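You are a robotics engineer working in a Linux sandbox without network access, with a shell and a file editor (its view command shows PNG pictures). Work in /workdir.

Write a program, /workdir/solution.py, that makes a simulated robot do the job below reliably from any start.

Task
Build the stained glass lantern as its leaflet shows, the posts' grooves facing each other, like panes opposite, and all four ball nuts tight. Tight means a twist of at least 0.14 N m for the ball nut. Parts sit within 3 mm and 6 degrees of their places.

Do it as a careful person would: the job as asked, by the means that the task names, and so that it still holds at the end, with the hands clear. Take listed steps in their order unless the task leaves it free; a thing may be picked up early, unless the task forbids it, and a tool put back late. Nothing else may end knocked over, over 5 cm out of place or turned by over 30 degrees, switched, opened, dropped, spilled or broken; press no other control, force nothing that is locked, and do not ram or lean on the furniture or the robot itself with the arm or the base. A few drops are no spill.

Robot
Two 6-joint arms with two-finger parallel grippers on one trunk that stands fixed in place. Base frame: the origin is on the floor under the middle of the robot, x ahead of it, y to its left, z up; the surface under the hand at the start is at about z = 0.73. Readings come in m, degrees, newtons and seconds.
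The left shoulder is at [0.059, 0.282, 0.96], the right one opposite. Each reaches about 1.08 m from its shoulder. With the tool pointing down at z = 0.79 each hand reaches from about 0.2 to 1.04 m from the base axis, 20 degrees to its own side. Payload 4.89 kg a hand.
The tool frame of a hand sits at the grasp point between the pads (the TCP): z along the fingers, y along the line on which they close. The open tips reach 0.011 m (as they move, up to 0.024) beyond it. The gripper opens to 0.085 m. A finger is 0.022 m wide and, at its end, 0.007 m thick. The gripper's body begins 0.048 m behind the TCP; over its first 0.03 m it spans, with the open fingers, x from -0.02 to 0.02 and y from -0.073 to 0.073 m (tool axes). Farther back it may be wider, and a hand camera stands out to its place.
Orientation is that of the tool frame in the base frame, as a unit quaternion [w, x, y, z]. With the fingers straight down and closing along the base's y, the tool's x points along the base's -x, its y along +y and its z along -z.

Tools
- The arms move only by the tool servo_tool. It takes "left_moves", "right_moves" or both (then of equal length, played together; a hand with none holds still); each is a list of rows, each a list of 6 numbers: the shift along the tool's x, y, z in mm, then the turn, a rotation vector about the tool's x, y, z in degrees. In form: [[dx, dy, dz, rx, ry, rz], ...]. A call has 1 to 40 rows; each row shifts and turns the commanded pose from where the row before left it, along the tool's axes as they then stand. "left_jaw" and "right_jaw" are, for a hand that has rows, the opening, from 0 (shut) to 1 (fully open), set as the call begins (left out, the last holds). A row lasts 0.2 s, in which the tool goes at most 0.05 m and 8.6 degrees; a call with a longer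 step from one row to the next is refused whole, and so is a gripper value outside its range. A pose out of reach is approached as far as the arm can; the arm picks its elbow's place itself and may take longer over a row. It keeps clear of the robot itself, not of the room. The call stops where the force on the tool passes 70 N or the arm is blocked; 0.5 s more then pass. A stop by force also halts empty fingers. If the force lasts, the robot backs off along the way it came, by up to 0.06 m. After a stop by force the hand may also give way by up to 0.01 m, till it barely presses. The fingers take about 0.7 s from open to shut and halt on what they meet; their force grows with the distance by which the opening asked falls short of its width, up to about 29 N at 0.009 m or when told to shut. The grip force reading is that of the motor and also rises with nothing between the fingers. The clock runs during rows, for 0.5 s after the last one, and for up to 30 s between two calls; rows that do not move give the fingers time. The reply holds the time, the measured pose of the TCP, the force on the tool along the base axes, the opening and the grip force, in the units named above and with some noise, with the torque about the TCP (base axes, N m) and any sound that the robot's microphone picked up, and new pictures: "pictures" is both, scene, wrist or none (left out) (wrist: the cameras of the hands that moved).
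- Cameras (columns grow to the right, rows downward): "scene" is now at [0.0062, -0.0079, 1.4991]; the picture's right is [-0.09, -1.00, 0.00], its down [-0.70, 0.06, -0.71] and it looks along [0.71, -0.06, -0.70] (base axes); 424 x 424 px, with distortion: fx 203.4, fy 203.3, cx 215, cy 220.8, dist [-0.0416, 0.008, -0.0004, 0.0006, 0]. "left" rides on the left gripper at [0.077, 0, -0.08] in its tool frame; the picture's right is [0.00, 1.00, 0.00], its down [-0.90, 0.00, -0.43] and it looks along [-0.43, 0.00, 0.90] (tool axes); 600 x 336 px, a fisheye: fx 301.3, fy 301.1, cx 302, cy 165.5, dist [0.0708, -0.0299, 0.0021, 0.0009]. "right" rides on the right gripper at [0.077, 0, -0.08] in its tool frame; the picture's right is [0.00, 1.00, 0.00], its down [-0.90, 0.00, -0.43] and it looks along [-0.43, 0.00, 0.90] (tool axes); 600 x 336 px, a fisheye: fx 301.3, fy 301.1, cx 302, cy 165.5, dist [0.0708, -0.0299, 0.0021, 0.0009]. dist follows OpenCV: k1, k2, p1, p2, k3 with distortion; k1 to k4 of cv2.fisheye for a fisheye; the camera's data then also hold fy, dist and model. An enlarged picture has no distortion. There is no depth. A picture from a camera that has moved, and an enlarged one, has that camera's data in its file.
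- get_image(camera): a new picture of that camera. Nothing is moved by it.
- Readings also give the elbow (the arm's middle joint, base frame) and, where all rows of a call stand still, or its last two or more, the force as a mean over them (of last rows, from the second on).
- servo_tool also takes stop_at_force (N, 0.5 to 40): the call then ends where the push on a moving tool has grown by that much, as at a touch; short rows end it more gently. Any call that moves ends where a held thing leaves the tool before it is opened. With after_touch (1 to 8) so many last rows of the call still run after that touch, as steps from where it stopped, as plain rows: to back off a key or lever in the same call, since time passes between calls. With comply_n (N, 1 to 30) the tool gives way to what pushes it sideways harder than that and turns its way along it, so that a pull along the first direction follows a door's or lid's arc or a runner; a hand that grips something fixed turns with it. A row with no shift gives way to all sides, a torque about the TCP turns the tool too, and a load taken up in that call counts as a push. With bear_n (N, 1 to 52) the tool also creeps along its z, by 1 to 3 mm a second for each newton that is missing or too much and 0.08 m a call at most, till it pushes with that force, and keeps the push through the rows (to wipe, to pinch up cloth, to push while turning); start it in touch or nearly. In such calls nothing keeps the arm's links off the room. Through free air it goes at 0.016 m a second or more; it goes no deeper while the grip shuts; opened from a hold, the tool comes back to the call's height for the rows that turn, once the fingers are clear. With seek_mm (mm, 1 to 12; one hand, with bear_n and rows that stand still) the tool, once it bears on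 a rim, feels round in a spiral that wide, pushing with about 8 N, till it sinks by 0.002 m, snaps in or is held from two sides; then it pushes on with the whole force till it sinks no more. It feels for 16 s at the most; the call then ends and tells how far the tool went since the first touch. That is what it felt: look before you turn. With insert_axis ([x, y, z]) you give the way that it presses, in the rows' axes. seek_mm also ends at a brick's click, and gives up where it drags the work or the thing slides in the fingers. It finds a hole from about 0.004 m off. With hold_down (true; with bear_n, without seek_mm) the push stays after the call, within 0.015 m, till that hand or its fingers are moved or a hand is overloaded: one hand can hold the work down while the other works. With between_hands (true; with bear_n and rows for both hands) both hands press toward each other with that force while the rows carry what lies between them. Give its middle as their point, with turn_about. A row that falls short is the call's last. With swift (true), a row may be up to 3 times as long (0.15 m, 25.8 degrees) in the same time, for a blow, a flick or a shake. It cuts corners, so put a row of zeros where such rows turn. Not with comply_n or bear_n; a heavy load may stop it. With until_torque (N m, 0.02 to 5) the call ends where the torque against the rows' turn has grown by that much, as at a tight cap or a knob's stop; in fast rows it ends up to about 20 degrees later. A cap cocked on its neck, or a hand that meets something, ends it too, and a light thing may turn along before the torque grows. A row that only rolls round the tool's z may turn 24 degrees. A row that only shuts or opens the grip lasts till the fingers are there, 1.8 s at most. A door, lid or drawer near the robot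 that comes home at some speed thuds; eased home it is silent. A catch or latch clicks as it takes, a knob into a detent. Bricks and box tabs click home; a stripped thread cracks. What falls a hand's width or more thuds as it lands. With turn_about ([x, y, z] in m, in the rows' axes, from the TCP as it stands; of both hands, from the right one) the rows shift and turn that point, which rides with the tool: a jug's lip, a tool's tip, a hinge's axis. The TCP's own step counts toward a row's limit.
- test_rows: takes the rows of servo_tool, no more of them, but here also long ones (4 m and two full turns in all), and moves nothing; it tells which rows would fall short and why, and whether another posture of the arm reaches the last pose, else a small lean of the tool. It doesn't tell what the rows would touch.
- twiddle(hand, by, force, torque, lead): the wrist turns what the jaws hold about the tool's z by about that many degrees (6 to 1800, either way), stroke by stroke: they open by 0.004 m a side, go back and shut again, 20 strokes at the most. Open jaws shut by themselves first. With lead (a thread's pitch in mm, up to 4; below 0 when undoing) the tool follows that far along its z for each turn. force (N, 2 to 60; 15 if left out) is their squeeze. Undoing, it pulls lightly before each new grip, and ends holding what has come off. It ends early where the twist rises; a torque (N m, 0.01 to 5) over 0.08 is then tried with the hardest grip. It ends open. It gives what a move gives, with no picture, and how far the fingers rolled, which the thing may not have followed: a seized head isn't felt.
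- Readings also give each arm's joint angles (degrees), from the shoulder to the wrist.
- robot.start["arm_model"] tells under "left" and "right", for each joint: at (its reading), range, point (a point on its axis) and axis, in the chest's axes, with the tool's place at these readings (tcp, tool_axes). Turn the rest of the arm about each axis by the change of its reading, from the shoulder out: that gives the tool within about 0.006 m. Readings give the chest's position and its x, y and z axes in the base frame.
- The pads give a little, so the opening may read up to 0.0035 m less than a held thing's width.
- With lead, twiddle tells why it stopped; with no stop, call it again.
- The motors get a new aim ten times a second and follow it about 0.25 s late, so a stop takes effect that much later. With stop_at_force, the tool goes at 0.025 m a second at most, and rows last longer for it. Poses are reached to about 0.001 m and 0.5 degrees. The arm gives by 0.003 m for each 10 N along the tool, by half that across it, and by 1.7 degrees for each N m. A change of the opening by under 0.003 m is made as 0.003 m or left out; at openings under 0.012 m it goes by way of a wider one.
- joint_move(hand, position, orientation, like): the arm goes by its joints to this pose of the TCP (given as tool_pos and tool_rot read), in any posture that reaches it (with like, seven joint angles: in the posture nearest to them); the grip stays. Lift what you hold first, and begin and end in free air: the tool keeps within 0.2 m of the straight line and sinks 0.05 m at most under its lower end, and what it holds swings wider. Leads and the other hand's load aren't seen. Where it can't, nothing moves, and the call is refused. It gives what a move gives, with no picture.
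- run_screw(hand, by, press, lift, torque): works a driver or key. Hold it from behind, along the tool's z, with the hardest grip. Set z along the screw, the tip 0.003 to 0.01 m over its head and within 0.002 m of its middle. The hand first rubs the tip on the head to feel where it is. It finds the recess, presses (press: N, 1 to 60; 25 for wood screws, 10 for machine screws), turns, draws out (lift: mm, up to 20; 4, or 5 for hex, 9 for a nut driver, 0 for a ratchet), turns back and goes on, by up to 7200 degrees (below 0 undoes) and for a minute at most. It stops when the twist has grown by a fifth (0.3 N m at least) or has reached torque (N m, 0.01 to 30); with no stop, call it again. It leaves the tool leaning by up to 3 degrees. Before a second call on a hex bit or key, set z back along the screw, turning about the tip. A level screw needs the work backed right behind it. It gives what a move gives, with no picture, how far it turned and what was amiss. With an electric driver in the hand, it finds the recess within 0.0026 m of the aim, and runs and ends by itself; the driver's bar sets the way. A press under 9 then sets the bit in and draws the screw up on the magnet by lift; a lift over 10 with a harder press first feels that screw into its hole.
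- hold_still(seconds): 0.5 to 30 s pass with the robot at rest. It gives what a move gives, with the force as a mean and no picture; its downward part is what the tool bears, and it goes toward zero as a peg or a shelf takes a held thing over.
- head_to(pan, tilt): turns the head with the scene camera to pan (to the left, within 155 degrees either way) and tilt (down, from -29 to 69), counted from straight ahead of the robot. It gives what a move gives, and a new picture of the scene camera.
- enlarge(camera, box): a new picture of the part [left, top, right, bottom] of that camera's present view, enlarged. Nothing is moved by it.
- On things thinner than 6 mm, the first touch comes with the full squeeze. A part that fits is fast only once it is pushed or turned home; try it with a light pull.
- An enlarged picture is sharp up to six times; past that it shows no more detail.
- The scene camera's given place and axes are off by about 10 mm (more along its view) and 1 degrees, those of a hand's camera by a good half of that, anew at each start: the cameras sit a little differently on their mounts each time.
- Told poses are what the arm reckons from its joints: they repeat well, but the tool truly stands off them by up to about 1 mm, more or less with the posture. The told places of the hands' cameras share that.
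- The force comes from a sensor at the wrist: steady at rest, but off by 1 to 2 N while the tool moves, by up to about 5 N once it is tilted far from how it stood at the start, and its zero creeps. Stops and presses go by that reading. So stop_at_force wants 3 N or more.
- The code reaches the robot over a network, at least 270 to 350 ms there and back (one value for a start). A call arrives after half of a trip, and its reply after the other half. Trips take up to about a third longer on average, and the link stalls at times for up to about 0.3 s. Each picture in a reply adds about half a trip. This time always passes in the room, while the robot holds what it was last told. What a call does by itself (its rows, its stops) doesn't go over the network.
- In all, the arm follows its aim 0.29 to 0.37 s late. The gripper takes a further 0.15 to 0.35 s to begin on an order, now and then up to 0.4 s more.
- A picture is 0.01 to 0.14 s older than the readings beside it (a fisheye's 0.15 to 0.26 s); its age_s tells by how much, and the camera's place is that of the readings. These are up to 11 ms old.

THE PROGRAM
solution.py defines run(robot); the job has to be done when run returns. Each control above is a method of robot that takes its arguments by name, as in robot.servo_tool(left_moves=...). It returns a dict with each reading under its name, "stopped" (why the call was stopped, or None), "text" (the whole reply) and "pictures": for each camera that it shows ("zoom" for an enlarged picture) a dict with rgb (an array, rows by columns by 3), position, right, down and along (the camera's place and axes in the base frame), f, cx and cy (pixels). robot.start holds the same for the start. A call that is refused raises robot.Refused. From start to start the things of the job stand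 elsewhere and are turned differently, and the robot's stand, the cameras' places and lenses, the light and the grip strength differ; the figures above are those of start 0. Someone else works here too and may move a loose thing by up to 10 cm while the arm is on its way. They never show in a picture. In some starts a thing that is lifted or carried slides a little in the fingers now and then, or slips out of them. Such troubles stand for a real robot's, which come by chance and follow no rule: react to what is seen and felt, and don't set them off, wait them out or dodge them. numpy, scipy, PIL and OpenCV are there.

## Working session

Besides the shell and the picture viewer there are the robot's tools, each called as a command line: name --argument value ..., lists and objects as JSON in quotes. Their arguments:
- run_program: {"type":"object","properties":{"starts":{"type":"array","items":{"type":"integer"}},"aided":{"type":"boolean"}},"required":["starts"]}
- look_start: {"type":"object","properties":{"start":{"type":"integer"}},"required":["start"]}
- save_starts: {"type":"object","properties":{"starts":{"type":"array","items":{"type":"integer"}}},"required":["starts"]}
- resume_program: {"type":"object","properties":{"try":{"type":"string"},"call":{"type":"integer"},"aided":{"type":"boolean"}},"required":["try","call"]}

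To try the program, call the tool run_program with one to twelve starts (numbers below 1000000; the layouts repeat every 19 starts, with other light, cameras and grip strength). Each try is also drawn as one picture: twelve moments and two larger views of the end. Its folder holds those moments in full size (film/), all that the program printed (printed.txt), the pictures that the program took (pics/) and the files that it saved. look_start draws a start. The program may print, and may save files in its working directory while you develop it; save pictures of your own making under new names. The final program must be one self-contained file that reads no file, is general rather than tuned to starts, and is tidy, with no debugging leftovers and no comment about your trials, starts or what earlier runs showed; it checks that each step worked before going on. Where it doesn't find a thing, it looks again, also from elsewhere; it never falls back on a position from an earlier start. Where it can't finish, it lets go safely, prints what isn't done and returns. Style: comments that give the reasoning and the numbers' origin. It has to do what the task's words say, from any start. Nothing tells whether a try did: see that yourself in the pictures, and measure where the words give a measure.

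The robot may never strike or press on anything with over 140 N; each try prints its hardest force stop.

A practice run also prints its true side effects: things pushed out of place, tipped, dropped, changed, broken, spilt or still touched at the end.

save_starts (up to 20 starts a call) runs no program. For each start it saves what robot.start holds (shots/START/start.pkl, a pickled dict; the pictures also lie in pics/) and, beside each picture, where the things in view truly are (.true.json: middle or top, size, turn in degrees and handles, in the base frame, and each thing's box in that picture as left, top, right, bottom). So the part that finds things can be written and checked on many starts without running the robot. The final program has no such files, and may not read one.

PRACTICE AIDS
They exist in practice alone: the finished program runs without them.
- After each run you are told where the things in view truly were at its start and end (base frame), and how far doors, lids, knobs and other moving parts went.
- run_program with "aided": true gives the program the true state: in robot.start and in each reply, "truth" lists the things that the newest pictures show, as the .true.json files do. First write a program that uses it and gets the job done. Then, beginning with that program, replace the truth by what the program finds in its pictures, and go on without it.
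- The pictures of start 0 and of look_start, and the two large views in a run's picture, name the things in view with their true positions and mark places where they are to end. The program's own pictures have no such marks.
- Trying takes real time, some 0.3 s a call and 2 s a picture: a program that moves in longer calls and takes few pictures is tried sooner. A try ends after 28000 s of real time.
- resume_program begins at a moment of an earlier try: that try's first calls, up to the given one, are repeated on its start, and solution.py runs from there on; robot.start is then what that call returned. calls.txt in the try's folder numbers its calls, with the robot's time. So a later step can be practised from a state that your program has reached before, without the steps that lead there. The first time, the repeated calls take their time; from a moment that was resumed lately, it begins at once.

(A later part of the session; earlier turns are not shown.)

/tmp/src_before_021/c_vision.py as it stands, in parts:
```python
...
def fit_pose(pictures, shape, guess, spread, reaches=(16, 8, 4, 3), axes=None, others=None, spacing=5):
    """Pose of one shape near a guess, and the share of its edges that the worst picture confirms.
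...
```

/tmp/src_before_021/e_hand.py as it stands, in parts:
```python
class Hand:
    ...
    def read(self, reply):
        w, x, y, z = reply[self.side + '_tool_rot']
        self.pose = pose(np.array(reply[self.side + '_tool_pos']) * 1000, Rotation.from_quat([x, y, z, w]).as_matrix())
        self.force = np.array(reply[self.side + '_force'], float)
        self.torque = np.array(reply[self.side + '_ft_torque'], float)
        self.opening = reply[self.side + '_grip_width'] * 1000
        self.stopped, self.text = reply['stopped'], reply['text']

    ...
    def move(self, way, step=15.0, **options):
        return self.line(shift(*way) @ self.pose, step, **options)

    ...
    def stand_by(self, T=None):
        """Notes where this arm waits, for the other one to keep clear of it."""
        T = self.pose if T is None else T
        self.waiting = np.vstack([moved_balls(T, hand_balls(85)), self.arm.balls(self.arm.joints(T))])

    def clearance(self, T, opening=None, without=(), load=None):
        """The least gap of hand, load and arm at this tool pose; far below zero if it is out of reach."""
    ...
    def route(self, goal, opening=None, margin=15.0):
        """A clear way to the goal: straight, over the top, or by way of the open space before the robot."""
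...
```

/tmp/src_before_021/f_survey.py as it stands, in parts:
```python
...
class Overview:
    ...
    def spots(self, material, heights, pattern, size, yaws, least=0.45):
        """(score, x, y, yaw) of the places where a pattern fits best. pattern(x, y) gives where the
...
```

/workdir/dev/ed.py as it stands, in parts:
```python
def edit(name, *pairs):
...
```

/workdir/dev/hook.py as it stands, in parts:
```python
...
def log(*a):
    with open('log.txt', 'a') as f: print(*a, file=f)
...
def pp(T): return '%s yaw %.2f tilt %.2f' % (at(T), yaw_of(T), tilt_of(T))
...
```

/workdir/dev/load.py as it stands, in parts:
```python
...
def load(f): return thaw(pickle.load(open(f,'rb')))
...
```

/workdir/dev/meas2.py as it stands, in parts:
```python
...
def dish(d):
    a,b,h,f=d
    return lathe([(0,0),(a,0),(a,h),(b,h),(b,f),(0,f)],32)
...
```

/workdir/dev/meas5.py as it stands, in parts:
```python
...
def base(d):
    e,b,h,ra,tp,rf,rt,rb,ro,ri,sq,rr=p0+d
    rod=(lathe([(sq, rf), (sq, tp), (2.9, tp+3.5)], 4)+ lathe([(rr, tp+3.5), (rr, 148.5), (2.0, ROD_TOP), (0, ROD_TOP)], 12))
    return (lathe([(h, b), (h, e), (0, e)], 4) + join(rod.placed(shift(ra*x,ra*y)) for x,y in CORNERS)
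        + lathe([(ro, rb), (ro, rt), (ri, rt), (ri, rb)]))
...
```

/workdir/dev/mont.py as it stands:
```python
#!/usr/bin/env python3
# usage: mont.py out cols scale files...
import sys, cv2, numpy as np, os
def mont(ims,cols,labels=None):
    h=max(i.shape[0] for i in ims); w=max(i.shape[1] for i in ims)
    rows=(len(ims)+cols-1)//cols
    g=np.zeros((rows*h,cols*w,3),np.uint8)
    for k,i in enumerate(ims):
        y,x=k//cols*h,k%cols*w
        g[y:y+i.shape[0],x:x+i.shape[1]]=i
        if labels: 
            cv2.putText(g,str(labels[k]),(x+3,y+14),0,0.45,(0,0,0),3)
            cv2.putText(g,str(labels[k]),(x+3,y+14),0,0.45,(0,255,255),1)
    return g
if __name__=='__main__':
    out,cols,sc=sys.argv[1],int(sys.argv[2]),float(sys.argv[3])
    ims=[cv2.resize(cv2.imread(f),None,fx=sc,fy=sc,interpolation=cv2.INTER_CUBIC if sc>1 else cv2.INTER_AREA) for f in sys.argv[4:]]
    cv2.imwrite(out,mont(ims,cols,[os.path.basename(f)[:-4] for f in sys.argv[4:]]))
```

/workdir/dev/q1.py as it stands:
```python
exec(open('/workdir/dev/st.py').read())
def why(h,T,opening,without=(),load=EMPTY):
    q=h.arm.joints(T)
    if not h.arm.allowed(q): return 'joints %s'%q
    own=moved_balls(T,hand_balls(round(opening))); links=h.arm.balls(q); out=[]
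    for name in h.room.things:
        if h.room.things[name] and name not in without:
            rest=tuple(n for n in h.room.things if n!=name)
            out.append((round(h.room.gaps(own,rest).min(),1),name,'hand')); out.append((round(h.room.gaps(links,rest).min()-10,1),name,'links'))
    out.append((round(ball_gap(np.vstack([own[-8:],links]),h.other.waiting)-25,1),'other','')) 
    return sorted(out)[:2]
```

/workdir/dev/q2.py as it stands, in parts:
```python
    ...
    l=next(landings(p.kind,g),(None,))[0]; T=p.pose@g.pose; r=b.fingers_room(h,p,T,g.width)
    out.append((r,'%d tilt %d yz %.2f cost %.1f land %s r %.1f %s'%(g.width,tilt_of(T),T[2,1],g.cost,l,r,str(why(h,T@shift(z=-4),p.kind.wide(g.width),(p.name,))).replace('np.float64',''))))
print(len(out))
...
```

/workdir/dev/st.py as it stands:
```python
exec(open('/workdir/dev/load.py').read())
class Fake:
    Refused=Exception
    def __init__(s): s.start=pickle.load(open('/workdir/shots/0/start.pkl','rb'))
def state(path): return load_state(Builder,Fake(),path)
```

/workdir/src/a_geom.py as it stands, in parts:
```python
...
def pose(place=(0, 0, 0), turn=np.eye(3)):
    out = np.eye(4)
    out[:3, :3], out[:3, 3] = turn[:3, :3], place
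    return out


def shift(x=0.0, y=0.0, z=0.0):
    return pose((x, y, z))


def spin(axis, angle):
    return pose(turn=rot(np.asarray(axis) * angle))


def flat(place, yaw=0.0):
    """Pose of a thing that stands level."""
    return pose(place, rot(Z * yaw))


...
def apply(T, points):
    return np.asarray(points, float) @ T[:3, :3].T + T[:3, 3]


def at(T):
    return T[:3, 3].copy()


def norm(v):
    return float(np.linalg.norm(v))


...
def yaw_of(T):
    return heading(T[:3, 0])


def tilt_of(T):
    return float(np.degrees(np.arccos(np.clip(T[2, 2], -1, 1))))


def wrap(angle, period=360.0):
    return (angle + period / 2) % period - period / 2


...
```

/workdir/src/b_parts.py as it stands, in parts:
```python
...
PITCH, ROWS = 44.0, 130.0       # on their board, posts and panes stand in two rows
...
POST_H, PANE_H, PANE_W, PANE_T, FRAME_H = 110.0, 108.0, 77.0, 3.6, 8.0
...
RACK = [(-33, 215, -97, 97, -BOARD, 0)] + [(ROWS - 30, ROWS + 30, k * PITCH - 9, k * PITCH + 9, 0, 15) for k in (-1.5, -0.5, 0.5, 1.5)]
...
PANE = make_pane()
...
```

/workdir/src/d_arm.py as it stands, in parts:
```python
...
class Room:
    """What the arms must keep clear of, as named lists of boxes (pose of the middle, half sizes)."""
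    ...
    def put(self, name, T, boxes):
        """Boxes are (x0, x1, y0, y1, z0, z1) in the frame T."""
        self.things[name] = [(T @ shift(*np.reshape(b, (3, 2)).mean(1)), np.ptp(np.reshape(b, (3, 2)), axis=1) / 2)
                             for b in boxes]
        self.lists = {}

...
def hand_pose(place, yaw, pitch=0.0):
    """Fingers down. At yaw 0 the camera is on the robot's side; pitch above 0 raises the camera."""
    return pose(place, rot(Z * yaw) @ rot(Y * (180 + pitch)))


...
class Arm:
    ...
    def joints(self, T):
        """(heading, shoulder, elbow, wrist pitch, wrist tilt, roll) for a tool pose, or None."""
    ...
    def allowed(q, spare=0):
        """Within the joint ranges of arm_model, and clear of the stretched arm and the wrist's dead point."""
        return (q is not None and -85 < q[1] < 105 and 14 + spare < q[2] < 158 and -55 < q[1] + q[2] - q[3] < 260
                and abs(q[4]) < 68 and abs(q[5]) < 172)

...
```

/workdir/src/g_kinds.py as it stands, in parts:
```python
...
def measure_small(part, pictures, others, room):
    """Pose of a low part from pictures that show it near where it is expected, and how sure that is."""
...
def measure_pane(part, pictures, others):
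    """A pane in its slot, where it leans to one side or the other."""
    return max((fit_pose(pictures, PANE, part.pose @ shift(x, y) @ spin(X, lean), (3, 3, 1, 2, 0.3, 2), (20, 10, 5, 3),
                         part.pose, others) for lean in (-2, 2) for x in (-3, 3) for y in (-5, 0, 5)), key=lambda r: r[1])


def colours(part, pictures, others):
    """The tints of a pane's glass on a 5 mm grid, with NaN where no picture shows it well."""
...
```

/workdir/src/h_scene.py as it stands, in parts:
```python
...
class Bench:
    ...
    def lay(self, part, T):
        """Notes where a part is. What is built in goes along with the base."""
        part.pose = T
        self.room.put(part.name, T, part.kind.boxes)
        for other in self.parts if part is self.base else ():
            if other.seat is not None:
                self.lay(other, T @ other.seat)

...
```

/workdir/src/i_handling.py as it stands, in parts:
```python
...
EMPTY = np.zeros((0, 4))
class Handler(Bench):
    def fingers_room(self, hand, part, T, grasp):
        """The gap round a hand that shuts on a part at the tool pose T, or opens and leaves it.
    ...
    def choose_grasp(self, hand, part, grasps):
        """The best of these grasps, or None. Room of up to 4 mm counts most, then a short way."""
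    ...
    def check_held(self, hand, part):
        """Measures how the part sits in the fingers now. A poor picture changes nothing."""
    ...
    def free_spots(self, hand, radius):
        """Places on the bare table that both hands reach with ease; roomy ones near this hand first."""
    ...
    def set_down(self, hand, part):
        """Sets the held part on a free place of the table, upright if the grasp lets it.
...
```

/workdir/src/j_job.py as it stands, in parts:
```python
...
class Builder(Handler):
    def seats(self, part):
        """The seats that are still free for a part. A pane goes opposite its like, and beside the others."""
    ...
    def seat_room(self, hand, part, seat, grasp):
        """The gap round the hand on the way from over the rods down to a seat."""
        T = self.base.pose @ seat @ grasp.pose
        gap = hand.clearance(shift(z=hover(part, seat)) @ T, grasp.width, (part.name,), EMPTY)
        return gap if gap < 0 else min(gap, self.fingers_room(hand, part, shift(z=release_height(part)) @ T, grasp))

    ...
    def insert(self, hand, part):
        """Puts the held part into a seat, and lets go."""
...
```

```bash
cd /workdir; sed -n '/EXPERIMENT/,$p' runs/021_start63/log.txt | cut -c1-170 | sed -n 13,20p; cat > dev/q13.py <<'EOF'
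exec(open('/workdir/dev/q1.py').read())
b=state('runs/021_start51/state/dish.pkl'); p=b.light
for h in (b.left,b.right): h.pose=h.parking; h.stand_by()
b.lay(p,flat((574,-425,731.4),0)); print(b.left.table,b.right.table,pp(b.base.pose))
for h in (b.right,b.left):
  print(h.side,[ (round(max(b.seat_room(h,p,s,g) for s in b.seats(p)),1)) for g in p.kind.grasps][:8])
  g=p.kind.grasps[0]; W=p.pose@g.pose; print([round(b.fingers_room(h,p,p.pose@g.pose,g),1) for g in p.kind.grasps], b.choose_grasp(h,p,p.kind.grasps))
  s=b.seats(p)[0]; print(why(h,shift(z=2.5)@b.base.pose@s@g.pose@shift(z=-4),52,(p.name,)))
EOF
python3 dev/q13.py | sed 's/np.float64//g'; python3 dev/mont.py /tmp/m.png 4 0.45 $(ls runs/021_start63/ov/* | tail -8)
```

```text
 held pane 1 q 0.88 [-3.48 -0.07  8.38] [ 0.95  5.6  -1.12] open 78.5
!! lower the left hand has no clear way
TROUBLE pane 1 the left hand has no clear way [728.1 206.1 812.9] yaw -107.61 tilt 168.48
##### pane 2
!! lower the left hand has no clear way
TROUBLE pane 2 the left hand has no clear way [728.1 206.1 812.9] yaw -107.61 tilt 168.48
##### pane 2
!! lower the left hand has no clear way
730.827102237143 730.6898293809182 [432.58 -42.39 730.66] yaw -0.57 tilt 0.08
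right [(4.9), (4.9), (4.9), (4.9), (4.9), (4.9), (4.9), (4.9)]
[(-17.5), (-17.5), (-17.5), (-17.5), (-17.5), (-17.5), (-17.5), (-17.5), (-17.5), (-17.5), (-17.5), (-17.5), (-17.5), (-17.5), (-17.5), (-17.5), (-17.5), (-17.5), (-17.5), (-17.5), (-17.5), (-17.5), -1000.0, (-17.5)] None
[((7.6), 'dish', 'hand'), ((16.0), 'base', 'hand')]
left [(4.9), (4.9), (4.9), (4.9), (4.9), (4.9), (4.9), (4.9)]
[-1000.0, -1000.0, -1000.0, -1000.0, -1000.0, -1000.0, -1000.0, -1000.0, -1000.0, -1000.0, -1000.0, -1000.0, -1000.0, -1000.0, -1000.0, -1000.0, -1000.0, -1000.0, -1000.0, -1000.0, -1000.0, -1000.0, -1000.0, -1000.0] None
[((7.6), 'dish', 'hand'), ((16.0), 'base', 'hand')]
```

View /tmp/m.png

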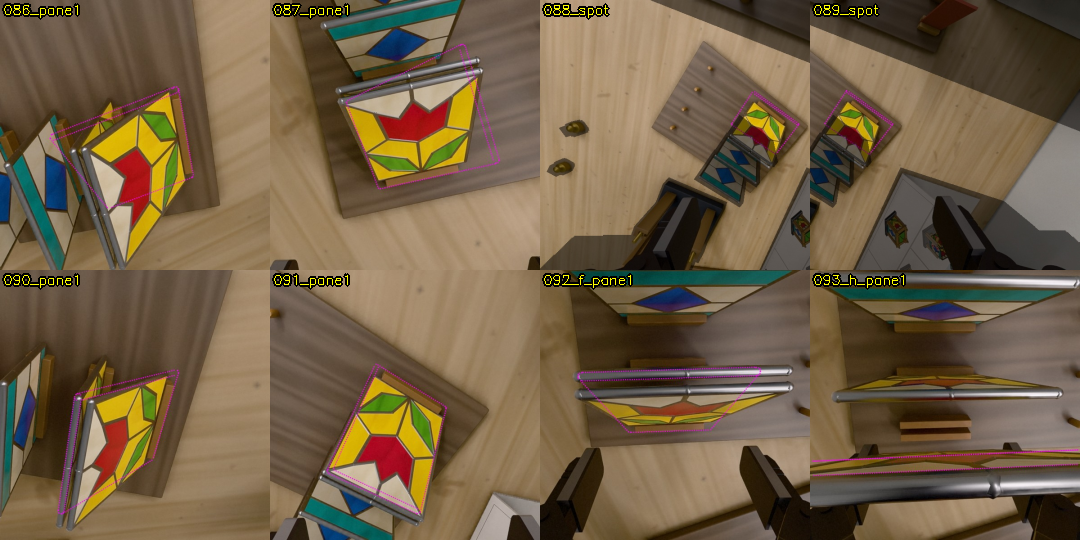

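```bash
cd /workdir; cat >> dev/q13.py <<'EOF'
h=b.right; print(why(h,p.pose@p.kind.grasps[0].pose,52,(p.name,)))
for n,B in b.room.things.items():
    if n.startswith(('leaf','walls','tray')) and B: print(n,pp(B[0][0]),B[0][1], B[1][0][:3,3], B[1][1])
EOF
python3 dev/q13.py | sed 's/np.float64//g' | tail -6; sed -n '/##### pane 1/,$p' runs/021_start56/log.txt | grep -E "^measure|TROUBLE|spot|#####|close_on|shove|lower|short" | cut -c1-130 | head -60
```

```text
[-1000.0, -1000.0, -1000.0, -1000.0, -1000.0, -1000.0, -1000.0, -1000.0, -1000.0, -1000.0, -1000.0, -1000.0, -1000.0, -1000.0, -1000.0, -1000.0, -1000.0, -1000.0, -1000.0, -1000.0, -1000.0, -1000.0, -1000.0, -1000.0] None
[((7.6), 'dish', 'hand'), ((16.0), 'base', 'hand')]
[((-17.5), 'walls', 'links'), ((10.8), 'table', 'hand')]
walls [1496.5    0.  1000. ] yaw 0.00 tilt 0.00 [ 503.5 1500.  1000. ] [  750.  -1045.5  1000. ] [1250.   454.5 1000. ]
leaflet 0 [892.2  -85.95 770.  ] yaw -4.13 tilt 0.00 [126.5  212.33  40.  ] [898.18 -86.38 850.  ] [120.5  212.33  40.  ]
tray [ 571.69 -244.53  735.6 ] yaw -0.04 tilt 0.09 [135.  104.5   5. ] [ 633.69 -233.56  746.65] [66.   4.5  6. ]
##### pane 1
measure pane 1 [610.62 266.85 740.84] yaw -5.03 tilt 0.52 q 0.47 moved [-4.1  10.    0.84] 0.6s
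measure pane 1 [610.28 265.08 740.79] yaw -6.81 tilt 2.43 q 0.52 moved [-4.44  8.23  0.79] 0.5s
measure pane 2 [606.65 222.89 739.66] yaw -5.12 tilt 2.01 q 0.78 moved [-1.19  9.5  -0.34] 0.4s
measure pane 3 [602.2  178.55 741.3 ] yaw -7.82 tilt 1.04 q 0.42 moved [1.24 8.61 1.3 ] 0.7s
measure pane 3 [602.01 175.91 740.55] yaw -9.07 tilt 2.56 q 0.47 moved [1.05 5.98 0.55] 0.3s
 spot pane 3 False
 spot pane 3 False
 spot pane 3 False
 spot pane 3 False
 spot pane 3 False
TROUBLE pane 1 the pane 3 was not found [ 391.6  164.5 1064.7] yaw -179.71 tilt 162.16
##### pane 1
measure pane 3 [602.6  179.58 739.53] yaw -4.91 tilt 1.76 q 0.80 moved [ 1.65  9.64 -0.47] 0.5s
measure pane 4 [598.13 134.98 740.25] yaw -6.35 tilt 1.70 q 0.59 moved [4.05 8.51 0.25] 0.5s
measure pane 1 [609.84 269.43 740.55] yaw -5.06 tilt 0.65 q 0.85 moved [-0.44  4.35 -0.24] 0.6s
 short -0.0 (3.6, 0, 4) False
 close_on #356 pane 1 tool [611.8 269.5 844.3] yaw 174.61 tilt 178.69 held [ 0.46  0.   -0.01] F [ 0.  -3.5  0.2] T [-110.   40.  
TROUBLE pane 1 it slipped out of the fingers [ 609.8  260.4 1000.3] yaw 174.95 tilt 179.35
##### pane 2
measure pane 2 [608.4  219.18 741.55] yaw -5.34 tilt 0.68 q 0.69 moved [ 1.75 -3.71  1.89] 0.8s
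 short 6.7 (3.6, 0, 4) True
!! close_on the fingers met something at the pane 2
TROUBLE pane 2 the fingers met something at the pane 2 [606.9 220.9 891.3] yaw 175.07 tilt 179.23
##### pane 2
measure pane 2 [608.43 219.6  740.4 ] yaw -5.12 tilt 0.54 q 0.80 moved [ 0.03  0.41 -1.15] 0.5s
 short 8.3 (3.6, 0, 4) True
!! close_on the fingers met something at the pane 2
TROUBLE pane 2 the fingers met something at the pane 2 [609.1 220.  889.1] yaw 174.96 tilt 179.43
##### pane 3
measure pane 3 [602.15 182.34 740.42] yaw -4.91 tilt 0.34 q 0.84 moved [-0.45  2.76  0.9 ] 0.5s
 short -0.1 (3.6, 0, 4) False
 close_on #397 pane 3 tool [603.2 180.5 844.5] yaw 175.99 tilt 179.59 held [-0.19  0.    0.22] F [-0.5 -3.6  0.1] T [-100.  -40. -
##### pane 4
measure pane 4 [600.15 139.26 739.73] yaw -4.93 tilt 0.43 q 0.85 moved [ 2.02  4.28 -0.52] 0.4s
 short 0.8 (3.6, 0, 4) False
 close_on #431 pane 4 tool [600.  138.4 843.8] yaw 175.76 tilt 179.19 held [0.23 0.   0.23] F [-0.8 -3.7  0.3] T [ -90. -100.  -60
##### pane 1
measure pane 1 [615.34 268.77 740.69] yaw -4.57 tilt 5.66 q 0.38 moved [ 5.5  -0.66  0.14] 0.3s
measure pane 1 [608.59 265.95 739.94] yaw -4.52 tilt 2.53 q 0.39 moved [-1.26 -3.47 -0.61] 0.3s
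 spot pane 1 [673.19 232.52 738.  ] yaw -102.00 tilt 90.00
measure pane 1 [649.77 230.09 795.84] yaw -99.17 tilt 114.31 q 0.43 moved [-23.42  -2.42  57.84] 0.8s
 spot pane 1 [558.37 241.74 738.  ] yaw 90.00 tilt 90.00
measure pane 1 [609.94 221.21 839.98] yaw 175.36 tilt 147.91 q 0.52 moved [ 51.56 -20.54 101.98] 1.7s
 short 0.2 (77.0, np.float64(30.26917773742077), np.float64(4.5)) False
 close_on #487 pane 1 tool [610.6 250.3 808. ] yaw -92.83 tilt 157.73 held [-0.36  0.    0.91] F [-0.5 -1.1  3.2] T [160. -30.  30
 lower #494 [352.63 202.13 739.73] yaw -20.35 tilt 89.39 tool [330.16 140.54 748.83] yaw -110.60 tilt 140.77
measure pane 1 [310.33  92.43 732.57] yaw 156.81 tilt 90.00 q 0.79 moved [ -42.3  -109.7    -7.17] 1.1s
 short 0.9 (77.0, np.float64(6.980317465727335), np.float64(2.801992789192119)) False
 close_on #505 pane 1 tool [332.3 144.9 747.2] yaw -112.84 tilt 158.39 held [-0.25  0.    1.51] F [-2.2 -1.6  6.3] T [  70. -210. 
TROUBLE pane 1 it slipped out of the fingers [393.8 105.9 866.5] yaw -134.82 tilt 157.82
##### pane 1
 spot pane 1 [336.53  85.82 738.  ] yaw 142.00 tilt 90.00
measure pane 1 [336.3   86.41 726.02] yaw 140.96 tilt 86.58 q 0.79 moved [ -0.23   0.59 -11.98] 1.1s
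measure nut 1 [260.67  65.11 729.65] yaw -6.37 tilt 0.00 q 0.78 moved [-1.78  9.25 -0.7 ] 1.5s
 short -0.5 (20, np.float64(3.663218658189801e-14), 5) False
 close_on #533 nut 1 tool [259.8  64.9 754.1] yaw 83.68 tilt 179.43 held [-0.15  0.    0.19] F [-1.5 -0.1  2.7] T [100. -80. -10.]
 lower #543 [261.58  55.33 729.05] yaw 80.19 tilt 0.23 tool [261.8   56.17 755.9 ] yaw 170.06 tilt 179.44
 shoved [-0.97  0.26  0.  ] 99 F [ 1.1 -0.2  3.1] T [ -20. -100.    0.] open 0.0 
 shove #548 True [308.69 195.67 732.47] yaw -39.04 tilt 93.42 F [-0.6  0.7  0.4] T [-120. -100.   10.] open 0.0 
```

View /workdir/runs/021_start51/film.png

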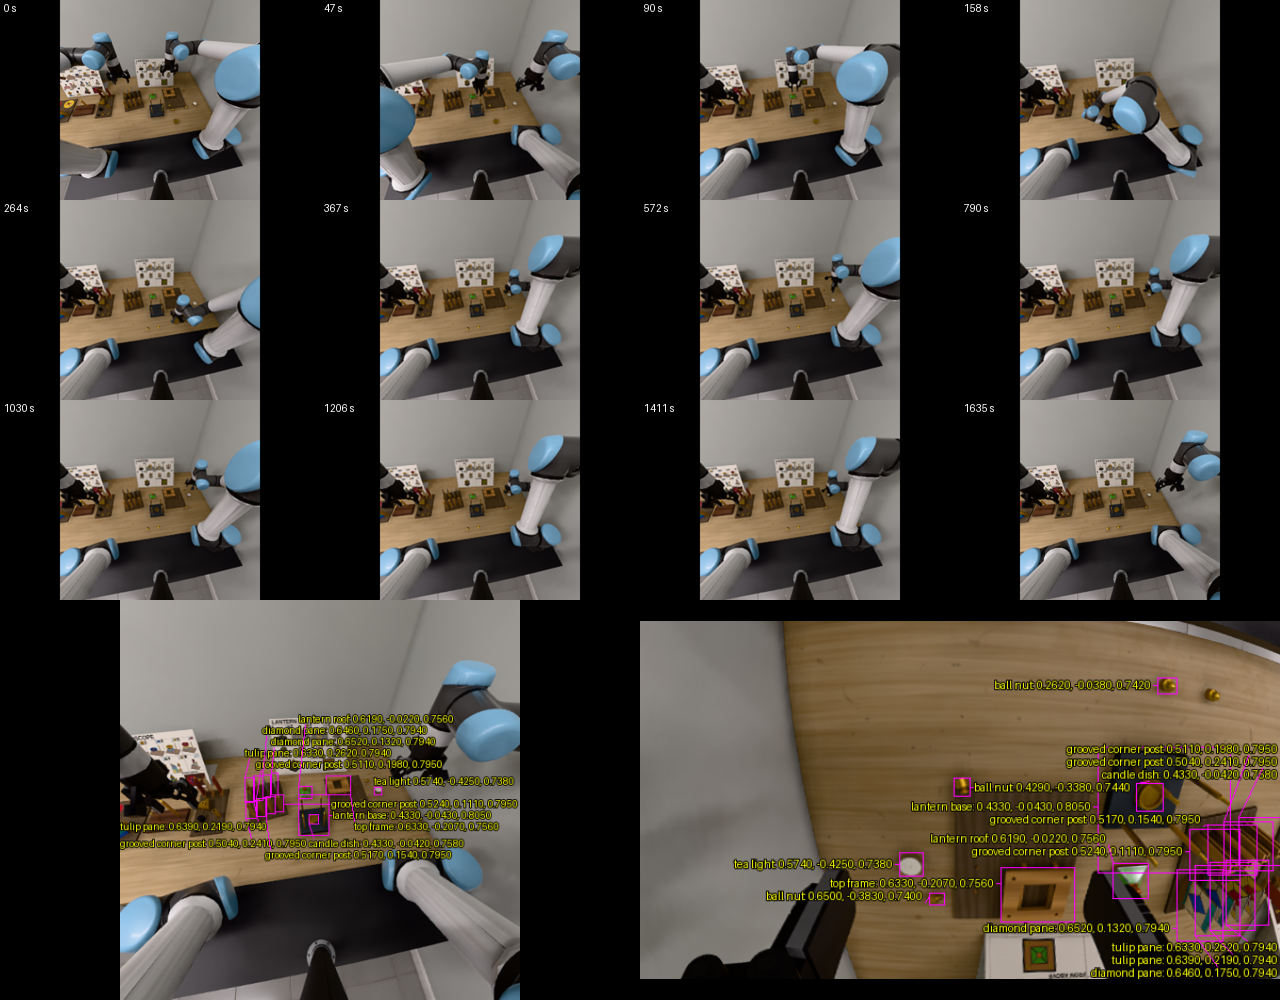

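```bash
cd /workdir; grep -E "^measure post" runs/021_start56/log.txt | cut -c1-130; for d in runs/021*; do grep -hE "^measure pane" $d/log.txt | head -4 | sed 's/.* q / q /; s/ [0-9.]*s$//' | tr -s ' ' | tr '\n' ' '; echo; done; sed -n '/##### frame/,/state frame/p' runs/021_start49/log.txt | grep -E "^measure|TROUBLE|spot|#####|close_on|shove|lower|short" | cut -c1-130; grep -B12 -A3 "sticks on" runs/021_start55/log.txt | cut -c1-150 | head -24
```

```text
measure post 1 [481.21 278.83 740.42] yaw 175.02 tilt 0.05 q 0.76 moved [-5.12  1.64  0.42] 0.5s
measure post 2 [477.13 234.64 740.29] yaw 85.10 tilt 0.02 q 0.72 moved [-2.31  0.91  0.29] 0.3s
measure post 3 [473.26 190.98 740.5 ] yaw -94.97 tilt 0.03 q 0.85 moved [0.7  0.71 0.5 ] 0.1s
measure post 4 [469.22 147.21 740.53] yaw 85.19 tilt 0.06 q 0.80 moved [3.54 0.39 0.53] 0.2s
 q 0.77 moved [-0.54 5.8 0.32]  q 0.83 moved [1.11 5.62 0.73]  q 0.76 moved [2.81 5.64 0.1 ]  q 0.78 moved [4.81 6.13 0.24] 
 q 0.83 moved [-3.48 5.54 0.23]  q 0.81 moved [-3.27 5.48 -0.24]  q 0.82 moved [-3.48 6.74 -1.83]  q 0.85 moved [-2.02 3.52 -0.77] 
 q 0.74 moved [-3.31 7.17 0.94]  q 0.82 moved [-3.78 7.27 0.69]  q 0.78 moved [-2.74 7.35 0.47]  q 0.81 moved [-1.53 3.57 -0.32] 
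 q 0.83 moved [1.63 2.93 0.2 ]  q 0.79 moved [2.35 5.54 0.62]  q 0.80 moved [2.88 6.23 0.34]  q 0.83 moved [4.32 2.91 0.37] 
 q 0.83 moved [1.01 0.65 1.12]  q 0.80 moved [0.71 1.29 0.74]  q 0.75 moved [2.8 4.42 0.46]  q 0.80 moved [ 2.32 5.59 -0.28] 

 q 0.80 moved [ 3.65 -0.47 -2.34]  q 0.79 moved [ 1.71 -0.33 -1.36]  q 0.84 moved [ 0.11 -0.29 -0.94]  q 0.84 moved [-1.02 -2.65 -1.96] 
 q 0.77 moved [ 7.11 -7.08 -0.74]  q 0.71 moved [ 3.01 -0.74 0.89]  q 0.73 moved [-2. -3.13 -2.24]  q 0.77 moved [-2.96 -9.32 -2.52] 
 q 0.47 moved [-4.1 10. 0.84]  q 0.52 moved [-4.44 8.23 0.79]  q 0.78 moved [-1.19 9.5 -0.34]  q 0.42 moved [1.24 8.61 1.3 ] 
 q 0.85 moved [ 3.42 -0.75 0.53]  q 0.82 moved [3.79 2.8 0.4 ]  q 0.76 moved [ 2.87 2.09 -1.85]  q 0.75 moved [ 2.49 -0.99 0.69] 
 q 0.81 moved [0.04 3.6 1.06]  q 0.78 moved [-1.52 4.36 0.16]  q 0.82 moved [-1.83 4.92 -0.31]  q 0.82 moved [-2.29 4.95 0.86] 
 q 0.84 moved [-3.15 3.55 1.03]  q 0.81 moved [-2.85 6.02 0.92]  q 0.83 moved [-0.25 6.42 -1.12]  q 0.81 moved [ 0.29 6.43 -0.78] 
##### frame
measure frame [ 836.03 -194.45  751.62] yaw -0.82 tilt 0.35 q 0.96 moved [ 2.03 -0.45 -3.38] 1.4s
 short -0.2 (28, 0, 4) False
 close_on #503 frame tool [ 881.7 -194.8  776.2] yaw -91.13 tilt 179.66 held [-0.02  0.   -0.02] F [ 0.7  0.9 -0.1] T [-140.   90.
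TROUBLE frame it slipped out of the fingers [797.3 -27.2 919.3] yaw -102.34 tilt 179.33
##### frame
 spot frame False
 spot frame False
 spot frame False
 spot frame False
 spot frame False
TROUBLE frame the frame was not found [ 385.3  156.2 1070.5] yaw 179.88 tilt 161.81
##### frame
measure frame [743.62 -15.64 880.98] yaw 77.69 tilt 0.22 q 0.88 moved [ -9.24   1.99 -14.55] 2.2s
 short 0.3 (28, 0, 4) False
 close_on #557 frame tool [787.5 -25.3 905.5] yaw 77.66 tilt 179.66 held [0.14 0.   0.45] F [0.5 0.  0. ] T [10. 60. 30.] open 28.
measure post 3 [471.94 161.69 740.32] yaw -67.64 tilt 0.01 q 0.76 moved [-4.04 -0.71  0.32] 0.2s
 follow post 3 q 0.93 [ 0.25 -0.45 -0.45] [-0.01 -0.05  0.08]
 short -0.5 (20, 0, 4) False
 close_on #244 post 3 tool [472.1 161.  846.1] yaw 112.27 tilt 179.89 held [ 0.23  0.   -0.52] F [ 0.6 -0.2  0.7] T [ 40. 110.   0.] open 20.0 
 held post 3 q 0.92 [-0.21 -0.18  1.3 ] [0.06 0.79 0.05] open 20.0
 lantern q 0.83 [-0.27 -0.53 -0.14] [-0.33 -0.1  -0.34]
 held post 3 q 0.90 [ 0.08 -0.04 -0.12] [ 0.04 -0.03  0.07] open 20.0
 held post 3 q 0.90 [-0.04  0.02  0.07] [-0.01  0.01  0.01] open 20.0
 lantern q 0.83 [-0.06 -0.03  0.14] [-0.05 -0.04  0.  ]
 aim #253 [ -0.9   -0.58 134.84] [-0.3   0.22 -0.26] F [0.8 0.  0.4] T [-10. 120.  10.] open 20.0 
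 sink #261 to 122.0 [  0.52  -0.01 121.74] [0.1  0.12 0.23] F [ 0.5 -0.5  0.2] T [50. 90. 10.] open 20.0 
 sink #265 to 5.0 [ 1.32 -0.24 45.03] [0.02 0.2  0.15] F [ 1.3 -4.1  6.7] T [120. -30.   0.] open 20.0 STOP
TROUBLE post 3 the post 3 sticks on its way down [ 495.8   18.3 1000.3] yaw 97.87 tilt 179.11
##### post 3
 lower #272 [309.91  57.96 728.93] yaw -100.36 tilt 0.20 tool [310.27  57.36 838.85] yaw 80.13 tilt 179.22
measure post 3 [310.24  58.25 730.14] yaw -100.24 tilt 0.07 q 0.94 moved [ 0.48  0.41 -0.54] 1.4s
```

```bash
cd /workdir; python3 - <<'EOF'
import re,glob,numpy as np
for d in sorted(glob.glob('runs/021*')):
    L=open(d+'/log.txt').read(); P={}
    for m in re.finditer(r'measure (p\w+) (\d) \[([^\]]*)\] yaw (\S+) tilt (\S+) q (\S+)',L):
        if float(m[6])>.7: P.setdefault((m[1],int(m[2])),(np.array(m[3].split(),float),float(m[4])))
    if ('post',4) not in P: continue
    a,b=P['post',1][0],P['post',4][0]; y=(a-b)/np.linalg.norm(a-b); x=np.array([y[1],-y[0],0])
    print(d[-2:],'yaw err',[round((P['post',k][1]-np.degrees(np.arctan2(x[1],x[0]))+45)%90-45,1) for k in (1,2,3,4)],[(round(float((P['pane',k][0]-P['post',k][0])@x),1),round(float((P['pane',k][0]-P['post',k][0])@y),1)) for k in (1,2,3,4) if ('pane',k) in P])
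EOF
```

```text
43 yaw err [np.float64(-0.2), np.float64(-0.3), np.float64(-0.5), np.float64(-0.2)] [(130.2, -0.6), (129.7, -0.9), (129.6, -1.6), (129.6, -0.6)]
47 yaw err [np.float64(-0.1), np.float64(0.0), np.float64(0.1), np.float64(-0.1)] [(130.5, 2.1), (128.7, 2.4), (129.0, 2.7), (130.0, -0.6)]
49 yaw err [np.float64(0.3), np.float64(0.1), np.float64(0.4), np.float64(0.4)] [(129.8, 0.3), (129.5, 2.8), (129.1, 3.4), (129.9, -0.5)]
50 yaw err [np.float64(-0.2), np.float64(0.3), np.float64(-0.0), np.float64(0.2)] [(129.6, 1.4), (129.3, 1.9), (130.7, 5.2), (130.0, 5.9)]
53 yaw err [np.float64(0.1), np.float64(0.2), np.float64(0.2), np.float64(-0.4)] [(130.2, 2.2), (130.2, 3.3), (131.0, 3.6), (130.5, 1.5)]
55 yaw err [np.float64(-0.4), np.float64(-0.4), np.float64(-0.1), np.float64(0.2)] [(130.1, -0.5), (132.3, 7.0), (130.6, 7.3), (130.4, 1.7)]
56 yaw err [np.float64(0.2), np.float64(0.3), np.float64(0.2), np.float64(0.4)] [(129.0, 2.3), (130.1, 0.0), (129.8, 0.4), (131.1, 4.0)]
62 yaw err [np.float64(-0.3), np.float64(0.2), np.float64(-0.3), np.float64(-0.4)] [(129.4, -0.1), (130.6, 3.2), (130.6, 2.6), (129.8, -0.6)]Traceback (most recent call last):
  File "<stdin>", line 8, in <module>
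KeyError: ('post', 3)
```

```bash
cd /workdir; cat > /tmp/e4.py <<'EOF'
import sys; sys.path.insert(0,'dev'); from ed import edit
edit('h', ("        self.room.put('rack', rack, RACK)\n", "        # All that stands beyond"), '''        self.lay_rack(rack)
        for post, peg in zip(self.posts, PEGS):
            self.lay(post, rack @ shift(0, peg))
''',
"    def note_tray(self):", '''    def lay_rack(self, T):
        self.rack = T
        self.room.put('rack', T, RACK)
        for pane, peg in zip(self.panes, PEGS):
            pane.slot = T @ shift(ROWS, peg)
            self.lay(pane, pane.slot)

    def refine_rack(self, post):
        """A post on its peg tells the board's place better than the overview did."""
        yaw = yaw_of(self.rack) + wrap(yaw_of(post.pose) - yaw_of(self.rack), 90)
        T = flat(at(post.pose), yaw) @ shift(0, -PEGS[self.posts.index(post)])
        if not post.astray and norm(at(T) - at(self.rack)) < 20:
            self.lay_rack(T)

    def note_tray(self):''',
"        self.overview = None\n", "        self.overview = self.rack = None\n",
"            tall = part.type in ('post', 'pane') and tilt_of(part.pose) < 10\n", "            tall = tilt_of(part.pose) < {'post': 10, 'pane': 45}.get(part.type, 0)\n",
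"                self.lay(part, T)\n                if part.type != 'pane'", "                self.lay(part, T)\n                if part.type == 'post':\n                    self.refine_rack(part)\n                if part.type != 'pane'",
'''        """Keeps the first good view of a pane's colours. They tell which end is the top once it has fallen."""''',
'''        """Keeps the first good view of a pane's colours. Once it has fallen, they tell which pane it is and which end is its top."""''',
("            upright, turned = (", "                self.lay(pane, pane.pose @ shift(z=PANE_H)"), '''            known = [(p.colours, x, z) for p in self.panes if p.colours is not None for x in (1, -1) for z in (1, -1)]
            pane.colours, _, z = min(known, key=lambda k: np.ma.masked_invalid(np.abs(seen[::k[1], ::k[2]] - k[0])).mean() or 9)
            if z < 0:
''')
edit('b', "PITCH, ROWS = 44.0, 130.0       # on their board, posts and panes stand in two rows\n", "PITCH, ROWS = 44.0, 130.0       # on their board, posts and panes stand in two rows\nPEGS = PITCH * np.array([1.5, 0.5, -0.5, -1.5])\n",
"(ROWS - 30, ROWS + 30, k * PITCH - 9, k * PITCH + 9, 0, 15) for k in (-1.5, -0.5, 0.5, 1.5)]", "(ROWS - 30, ROWS + 30, y - 9, y + 9, 0, 15) for y in PEGS]")
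edit('j', ("            tulips = sorted(", "            seats = [T for T in seats if (abs("), '''            warmth = {pane: np.nanmean(pane.colours[..., 1]) for pane in self.panes}
            like = abs(warmth[part] - warmth[built[0]]) < np.ptp(list(warmth.values())) / 2
''',
'''        hand = self.active
        for part in [p for p in self.parts if p.held is not None]:
            try:
''', '''        hand = self.active
        for part in [p for p in self.parts if p.held is not None]:
            try:
                hand.rise_clear()
''')
edit('g', ('def measure_pane(', 'def colours('), '''def measure_pane(part, pictures, others):
    """A pane in its slot, where it leans to one side or the other. One that fell may stand on the rails against its neighbour."""
    guesses = [shift(x, y) @ spin(X, lean) for lean in (-2, 2) for x in (-3, 3) for y in (-5, 0, 5)]
    if part.astray:
        guesses += [shift(0, y, z) @ spin(X, lean) for lean in (-26, -18, -10, 10, 18, 26) for y in (-10, -3, 3, 10) for z in (0, 14)]
    return max((fit_pose(pictures, PANE, part.pose @ T, (3, 3, 1, 2, 0.3, 2), (20, 10, 5, 3), part.pose, others)
                for T in guesses), key=lambda r: r[1])


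''')
edit('e', "    def effort(self, T):", '''    def rise_clear(self):
        """Goes straight up, by feel, for as long as the hand or its load seem to be in touch with something."""
        for _ in range(5):
            if (self.clearance(self.pose) > 1 or not self.arm.allowed(self.arm.joints(shift(z=30) @ self.pose))
                    or self.move((0, 0, 30), 5, rest=2, stop_at_force=12)):
                break

    def effort(self, T):''',
'''        opening = None if len(self.load) else opening
        poses = self.route(goal, opening)
''', '''        opening = None if len(self.load) else opening
        poses = self.route(goal, opening)
        if poses is None:
            self.rise_clear()
            poses = self.route(goal, opening)
''')
edit('i', ("        for _ in range(4):          # from within", "        self.check_held(hand, part)\n\n    def check_held"), "        hand.rise_clear()\n",
("        return [spots[k] for k in np.argsort(", "    def set_down("), '''        cost += np.maximum(280 - apart, 0)
        fair = [k for k in np.argsort(cost) if room[k] > 25 and 340 < reach[0, k] < 740][::3]
        for k in fair:          # near a wall, an elbow may keep a hand from standing upright
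            cramped = [max(h.clearance(hand_pose(spots[k] + 40 * Z, yaw), 20, (), EMPTY) for yaw in (0, 180)) < 8 for h in (hand, hand.other)]
            cost[k] += np.dot(cramped, (500, 40))
        return spots[sorted(fair, key=cost.item)[:20]]

''', ".max())[:60:3]:", ".max()):")
EOF
python3 /tmp/e4.py; cat > dev/p24.py <<'EOF'
exec(open('/workdir/dev/q1.py').read())
num=lambda f:int(f.split('/')[-1].split('_')[0])
import time
for d,k in (('021_start56',1),('021_start63',1),('021_start64',4),('021_start62',2)):
  for f in sorted(glob.glob(f'runs/{d}/data/*_m_pane{k}*'),key=num):
    D=load(f); part,P,others=D[:3]
    if not part.astray: continue
    t=time.time()
    if len(D)<4: T,q=measure_pane(part,P,others)
    else: room=Room(); room.things=D[3]; T,q=measure_small(part,P,others,room)
    print(f[9:],len(D),pp(T),'mid',apply(T,part.kind.middle).round(),'q%.2f'%q,'low %.1f table %.1f'%(apply(T,PANE.vertices)[:,2].min(),P[0].hand.table),'%.1fs'%(time.time()-t))
b=state('runs/021_start51/state/dish.pkl')
for h in (b.left,b.right): h.pose=h.parking; h.stand_by()
b.right.pose=hand_pose((452,-444,800),90); t=time.time(); print(b.free_spots(b.right,25)[:5],time.time()-t)
EOF
python3 dev/p24.py
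```

```text
start56/data/100_m_pane1.pkl 3 [611.53 270.02 753.38] yaw -4.66 tilt 26.89 mid [610. 246. 802.] q0.90 low 753.1 table 730.9 1.3s
start56/data/101_m_pane1.pkl 3 [611.58 269.87 754.42] yaw -4.79 tilt 26.74 mid [610. 246. 803.] q0.89 low 754.2 table 730.9 1.3s
start56/data/103_m_pane1.pkl 4 [650.1  239.82 804.73] yaw -100.59 tilt 116.41 mid [602. 238. 781.] q0.31 low 741.2 table 730.9 0.8s
start56/data/105_m_pane1.pkl 4 [610.09 221.2  839.75] yaw 175.37 tilt 147.90 mid [609. 250. 794.] q0.49 low 745.3 table 730.9 1.2s
start56/data/108_m_pane1.pkl 4 [310.15  92.75 732.56] yaw 156.09 tilt 90.00 mid [332. 142. 733.] q0.77 low 730.9 table 730.9 0.8s
start56/data/112_m_pane1.pkl 4 [335.48  85.88 732.  ] yaw 140.80 tilt 90.00 mid [370. 128. 732.] q0.70 low 730.3 table 730.3 0.8s
start56/data/116_m_pane1.pkl 4 [242.77 111.77 732.03] yaw 141.92 tilt 90.00 mid [276. 154. 732.] q0.76 low 730.4 table 730.3 1.0s
start56/data/128_m_pane1.pkl 4 [365.06  20.88 729.17] yaw 153.58 tilt 88.91 mid [389.  69. 730.] q0.83 low 726.6 table 730.9 1.1s
start63/data/072_m_pane1.pkl 3 [727.47 207.73 752.1 ] yaw -18.84 tilt 26.10 mid [720. 185. 801.] q0.85 low 751.8 table 731.0 1.6s
start63/data/073_m_pane1.pkl 3 [727.29 206.95 754.28] yaw -18.41 tilt 25.67 mid [720. 185. 803.] q0.82 low 753.9 table 731.0 1.8s
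start63/data/075_m_pane1.pkl 4 [758.46 166.58 747.03] yaw -98.70 tilt 53.27 mid [717. 179. 779.] q0.40 low 740.1 table 731.0 1.0s
start63/data/077_m_pane1.pkl 4 [713.72 154.39 833.25] yaw 161.16 tilt 144.18 mid [721. 185. 789.] q0.63 low 743.1 table 731.0 0.8s
start64/data/103_m_pane4.pkl 4 [619.67   4.1  752.07] yaw -150.14 tilt 96.53 mid [593.  51. 746.] q0.72 low 738.1 table 731.0 1.0s
start64/data/105_m_pane4.pkl 4 [618.82   4.19 753.74] yaw -149.76 tilt 98.38 mid [592.  51. 746.] q0.80 low 734.2 table 731.0 1.0s
start64/data/107_m_pane4.pkl 4 [619.58   4.21 752.3 ] yaw -150.17 tilt 96.75 mid [593.  51. 746.] q0.71 low 737.9 table 731.0 0.9s
start64/data/110_m_pane4.pkl 4 [400.35 -43.97 732.69] yaw -159.44 tilt 90.00 mid [381.   7. 733.] q0.75 low 731.0 table 731.0 0.9s
start64/data/113_m_pane4.pkl 4 [400.2  -43.48 732.68] yaw -160.50 tilt 90.00 mid [382.   7. 733.] q0.79 low 731.0 table 731.0 1.0s
start62/data/078_m_pane2.pkl 4 [549.52 120.13 732.48] yaw -169.02 tilt 90.00 mid [539. 173. 732.] q0.88 low 730.8 table 730.8 0.9s
start62/data/079_m_pane2.pkl 4 [562.79 141.86 732.51] yaw -169.02 tilt 90.00 mid [553. 195. 733.] q0.95 low 730.8 table 730.8 0.9s
[[ 310.      8.    730.69]
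 [ 334.     80.    730.69]
 [ 286.   -112.    730.69]
 [ 358.     80.    730.69]
 [ 334.    128.    730.69]] 0.574465274810791
```

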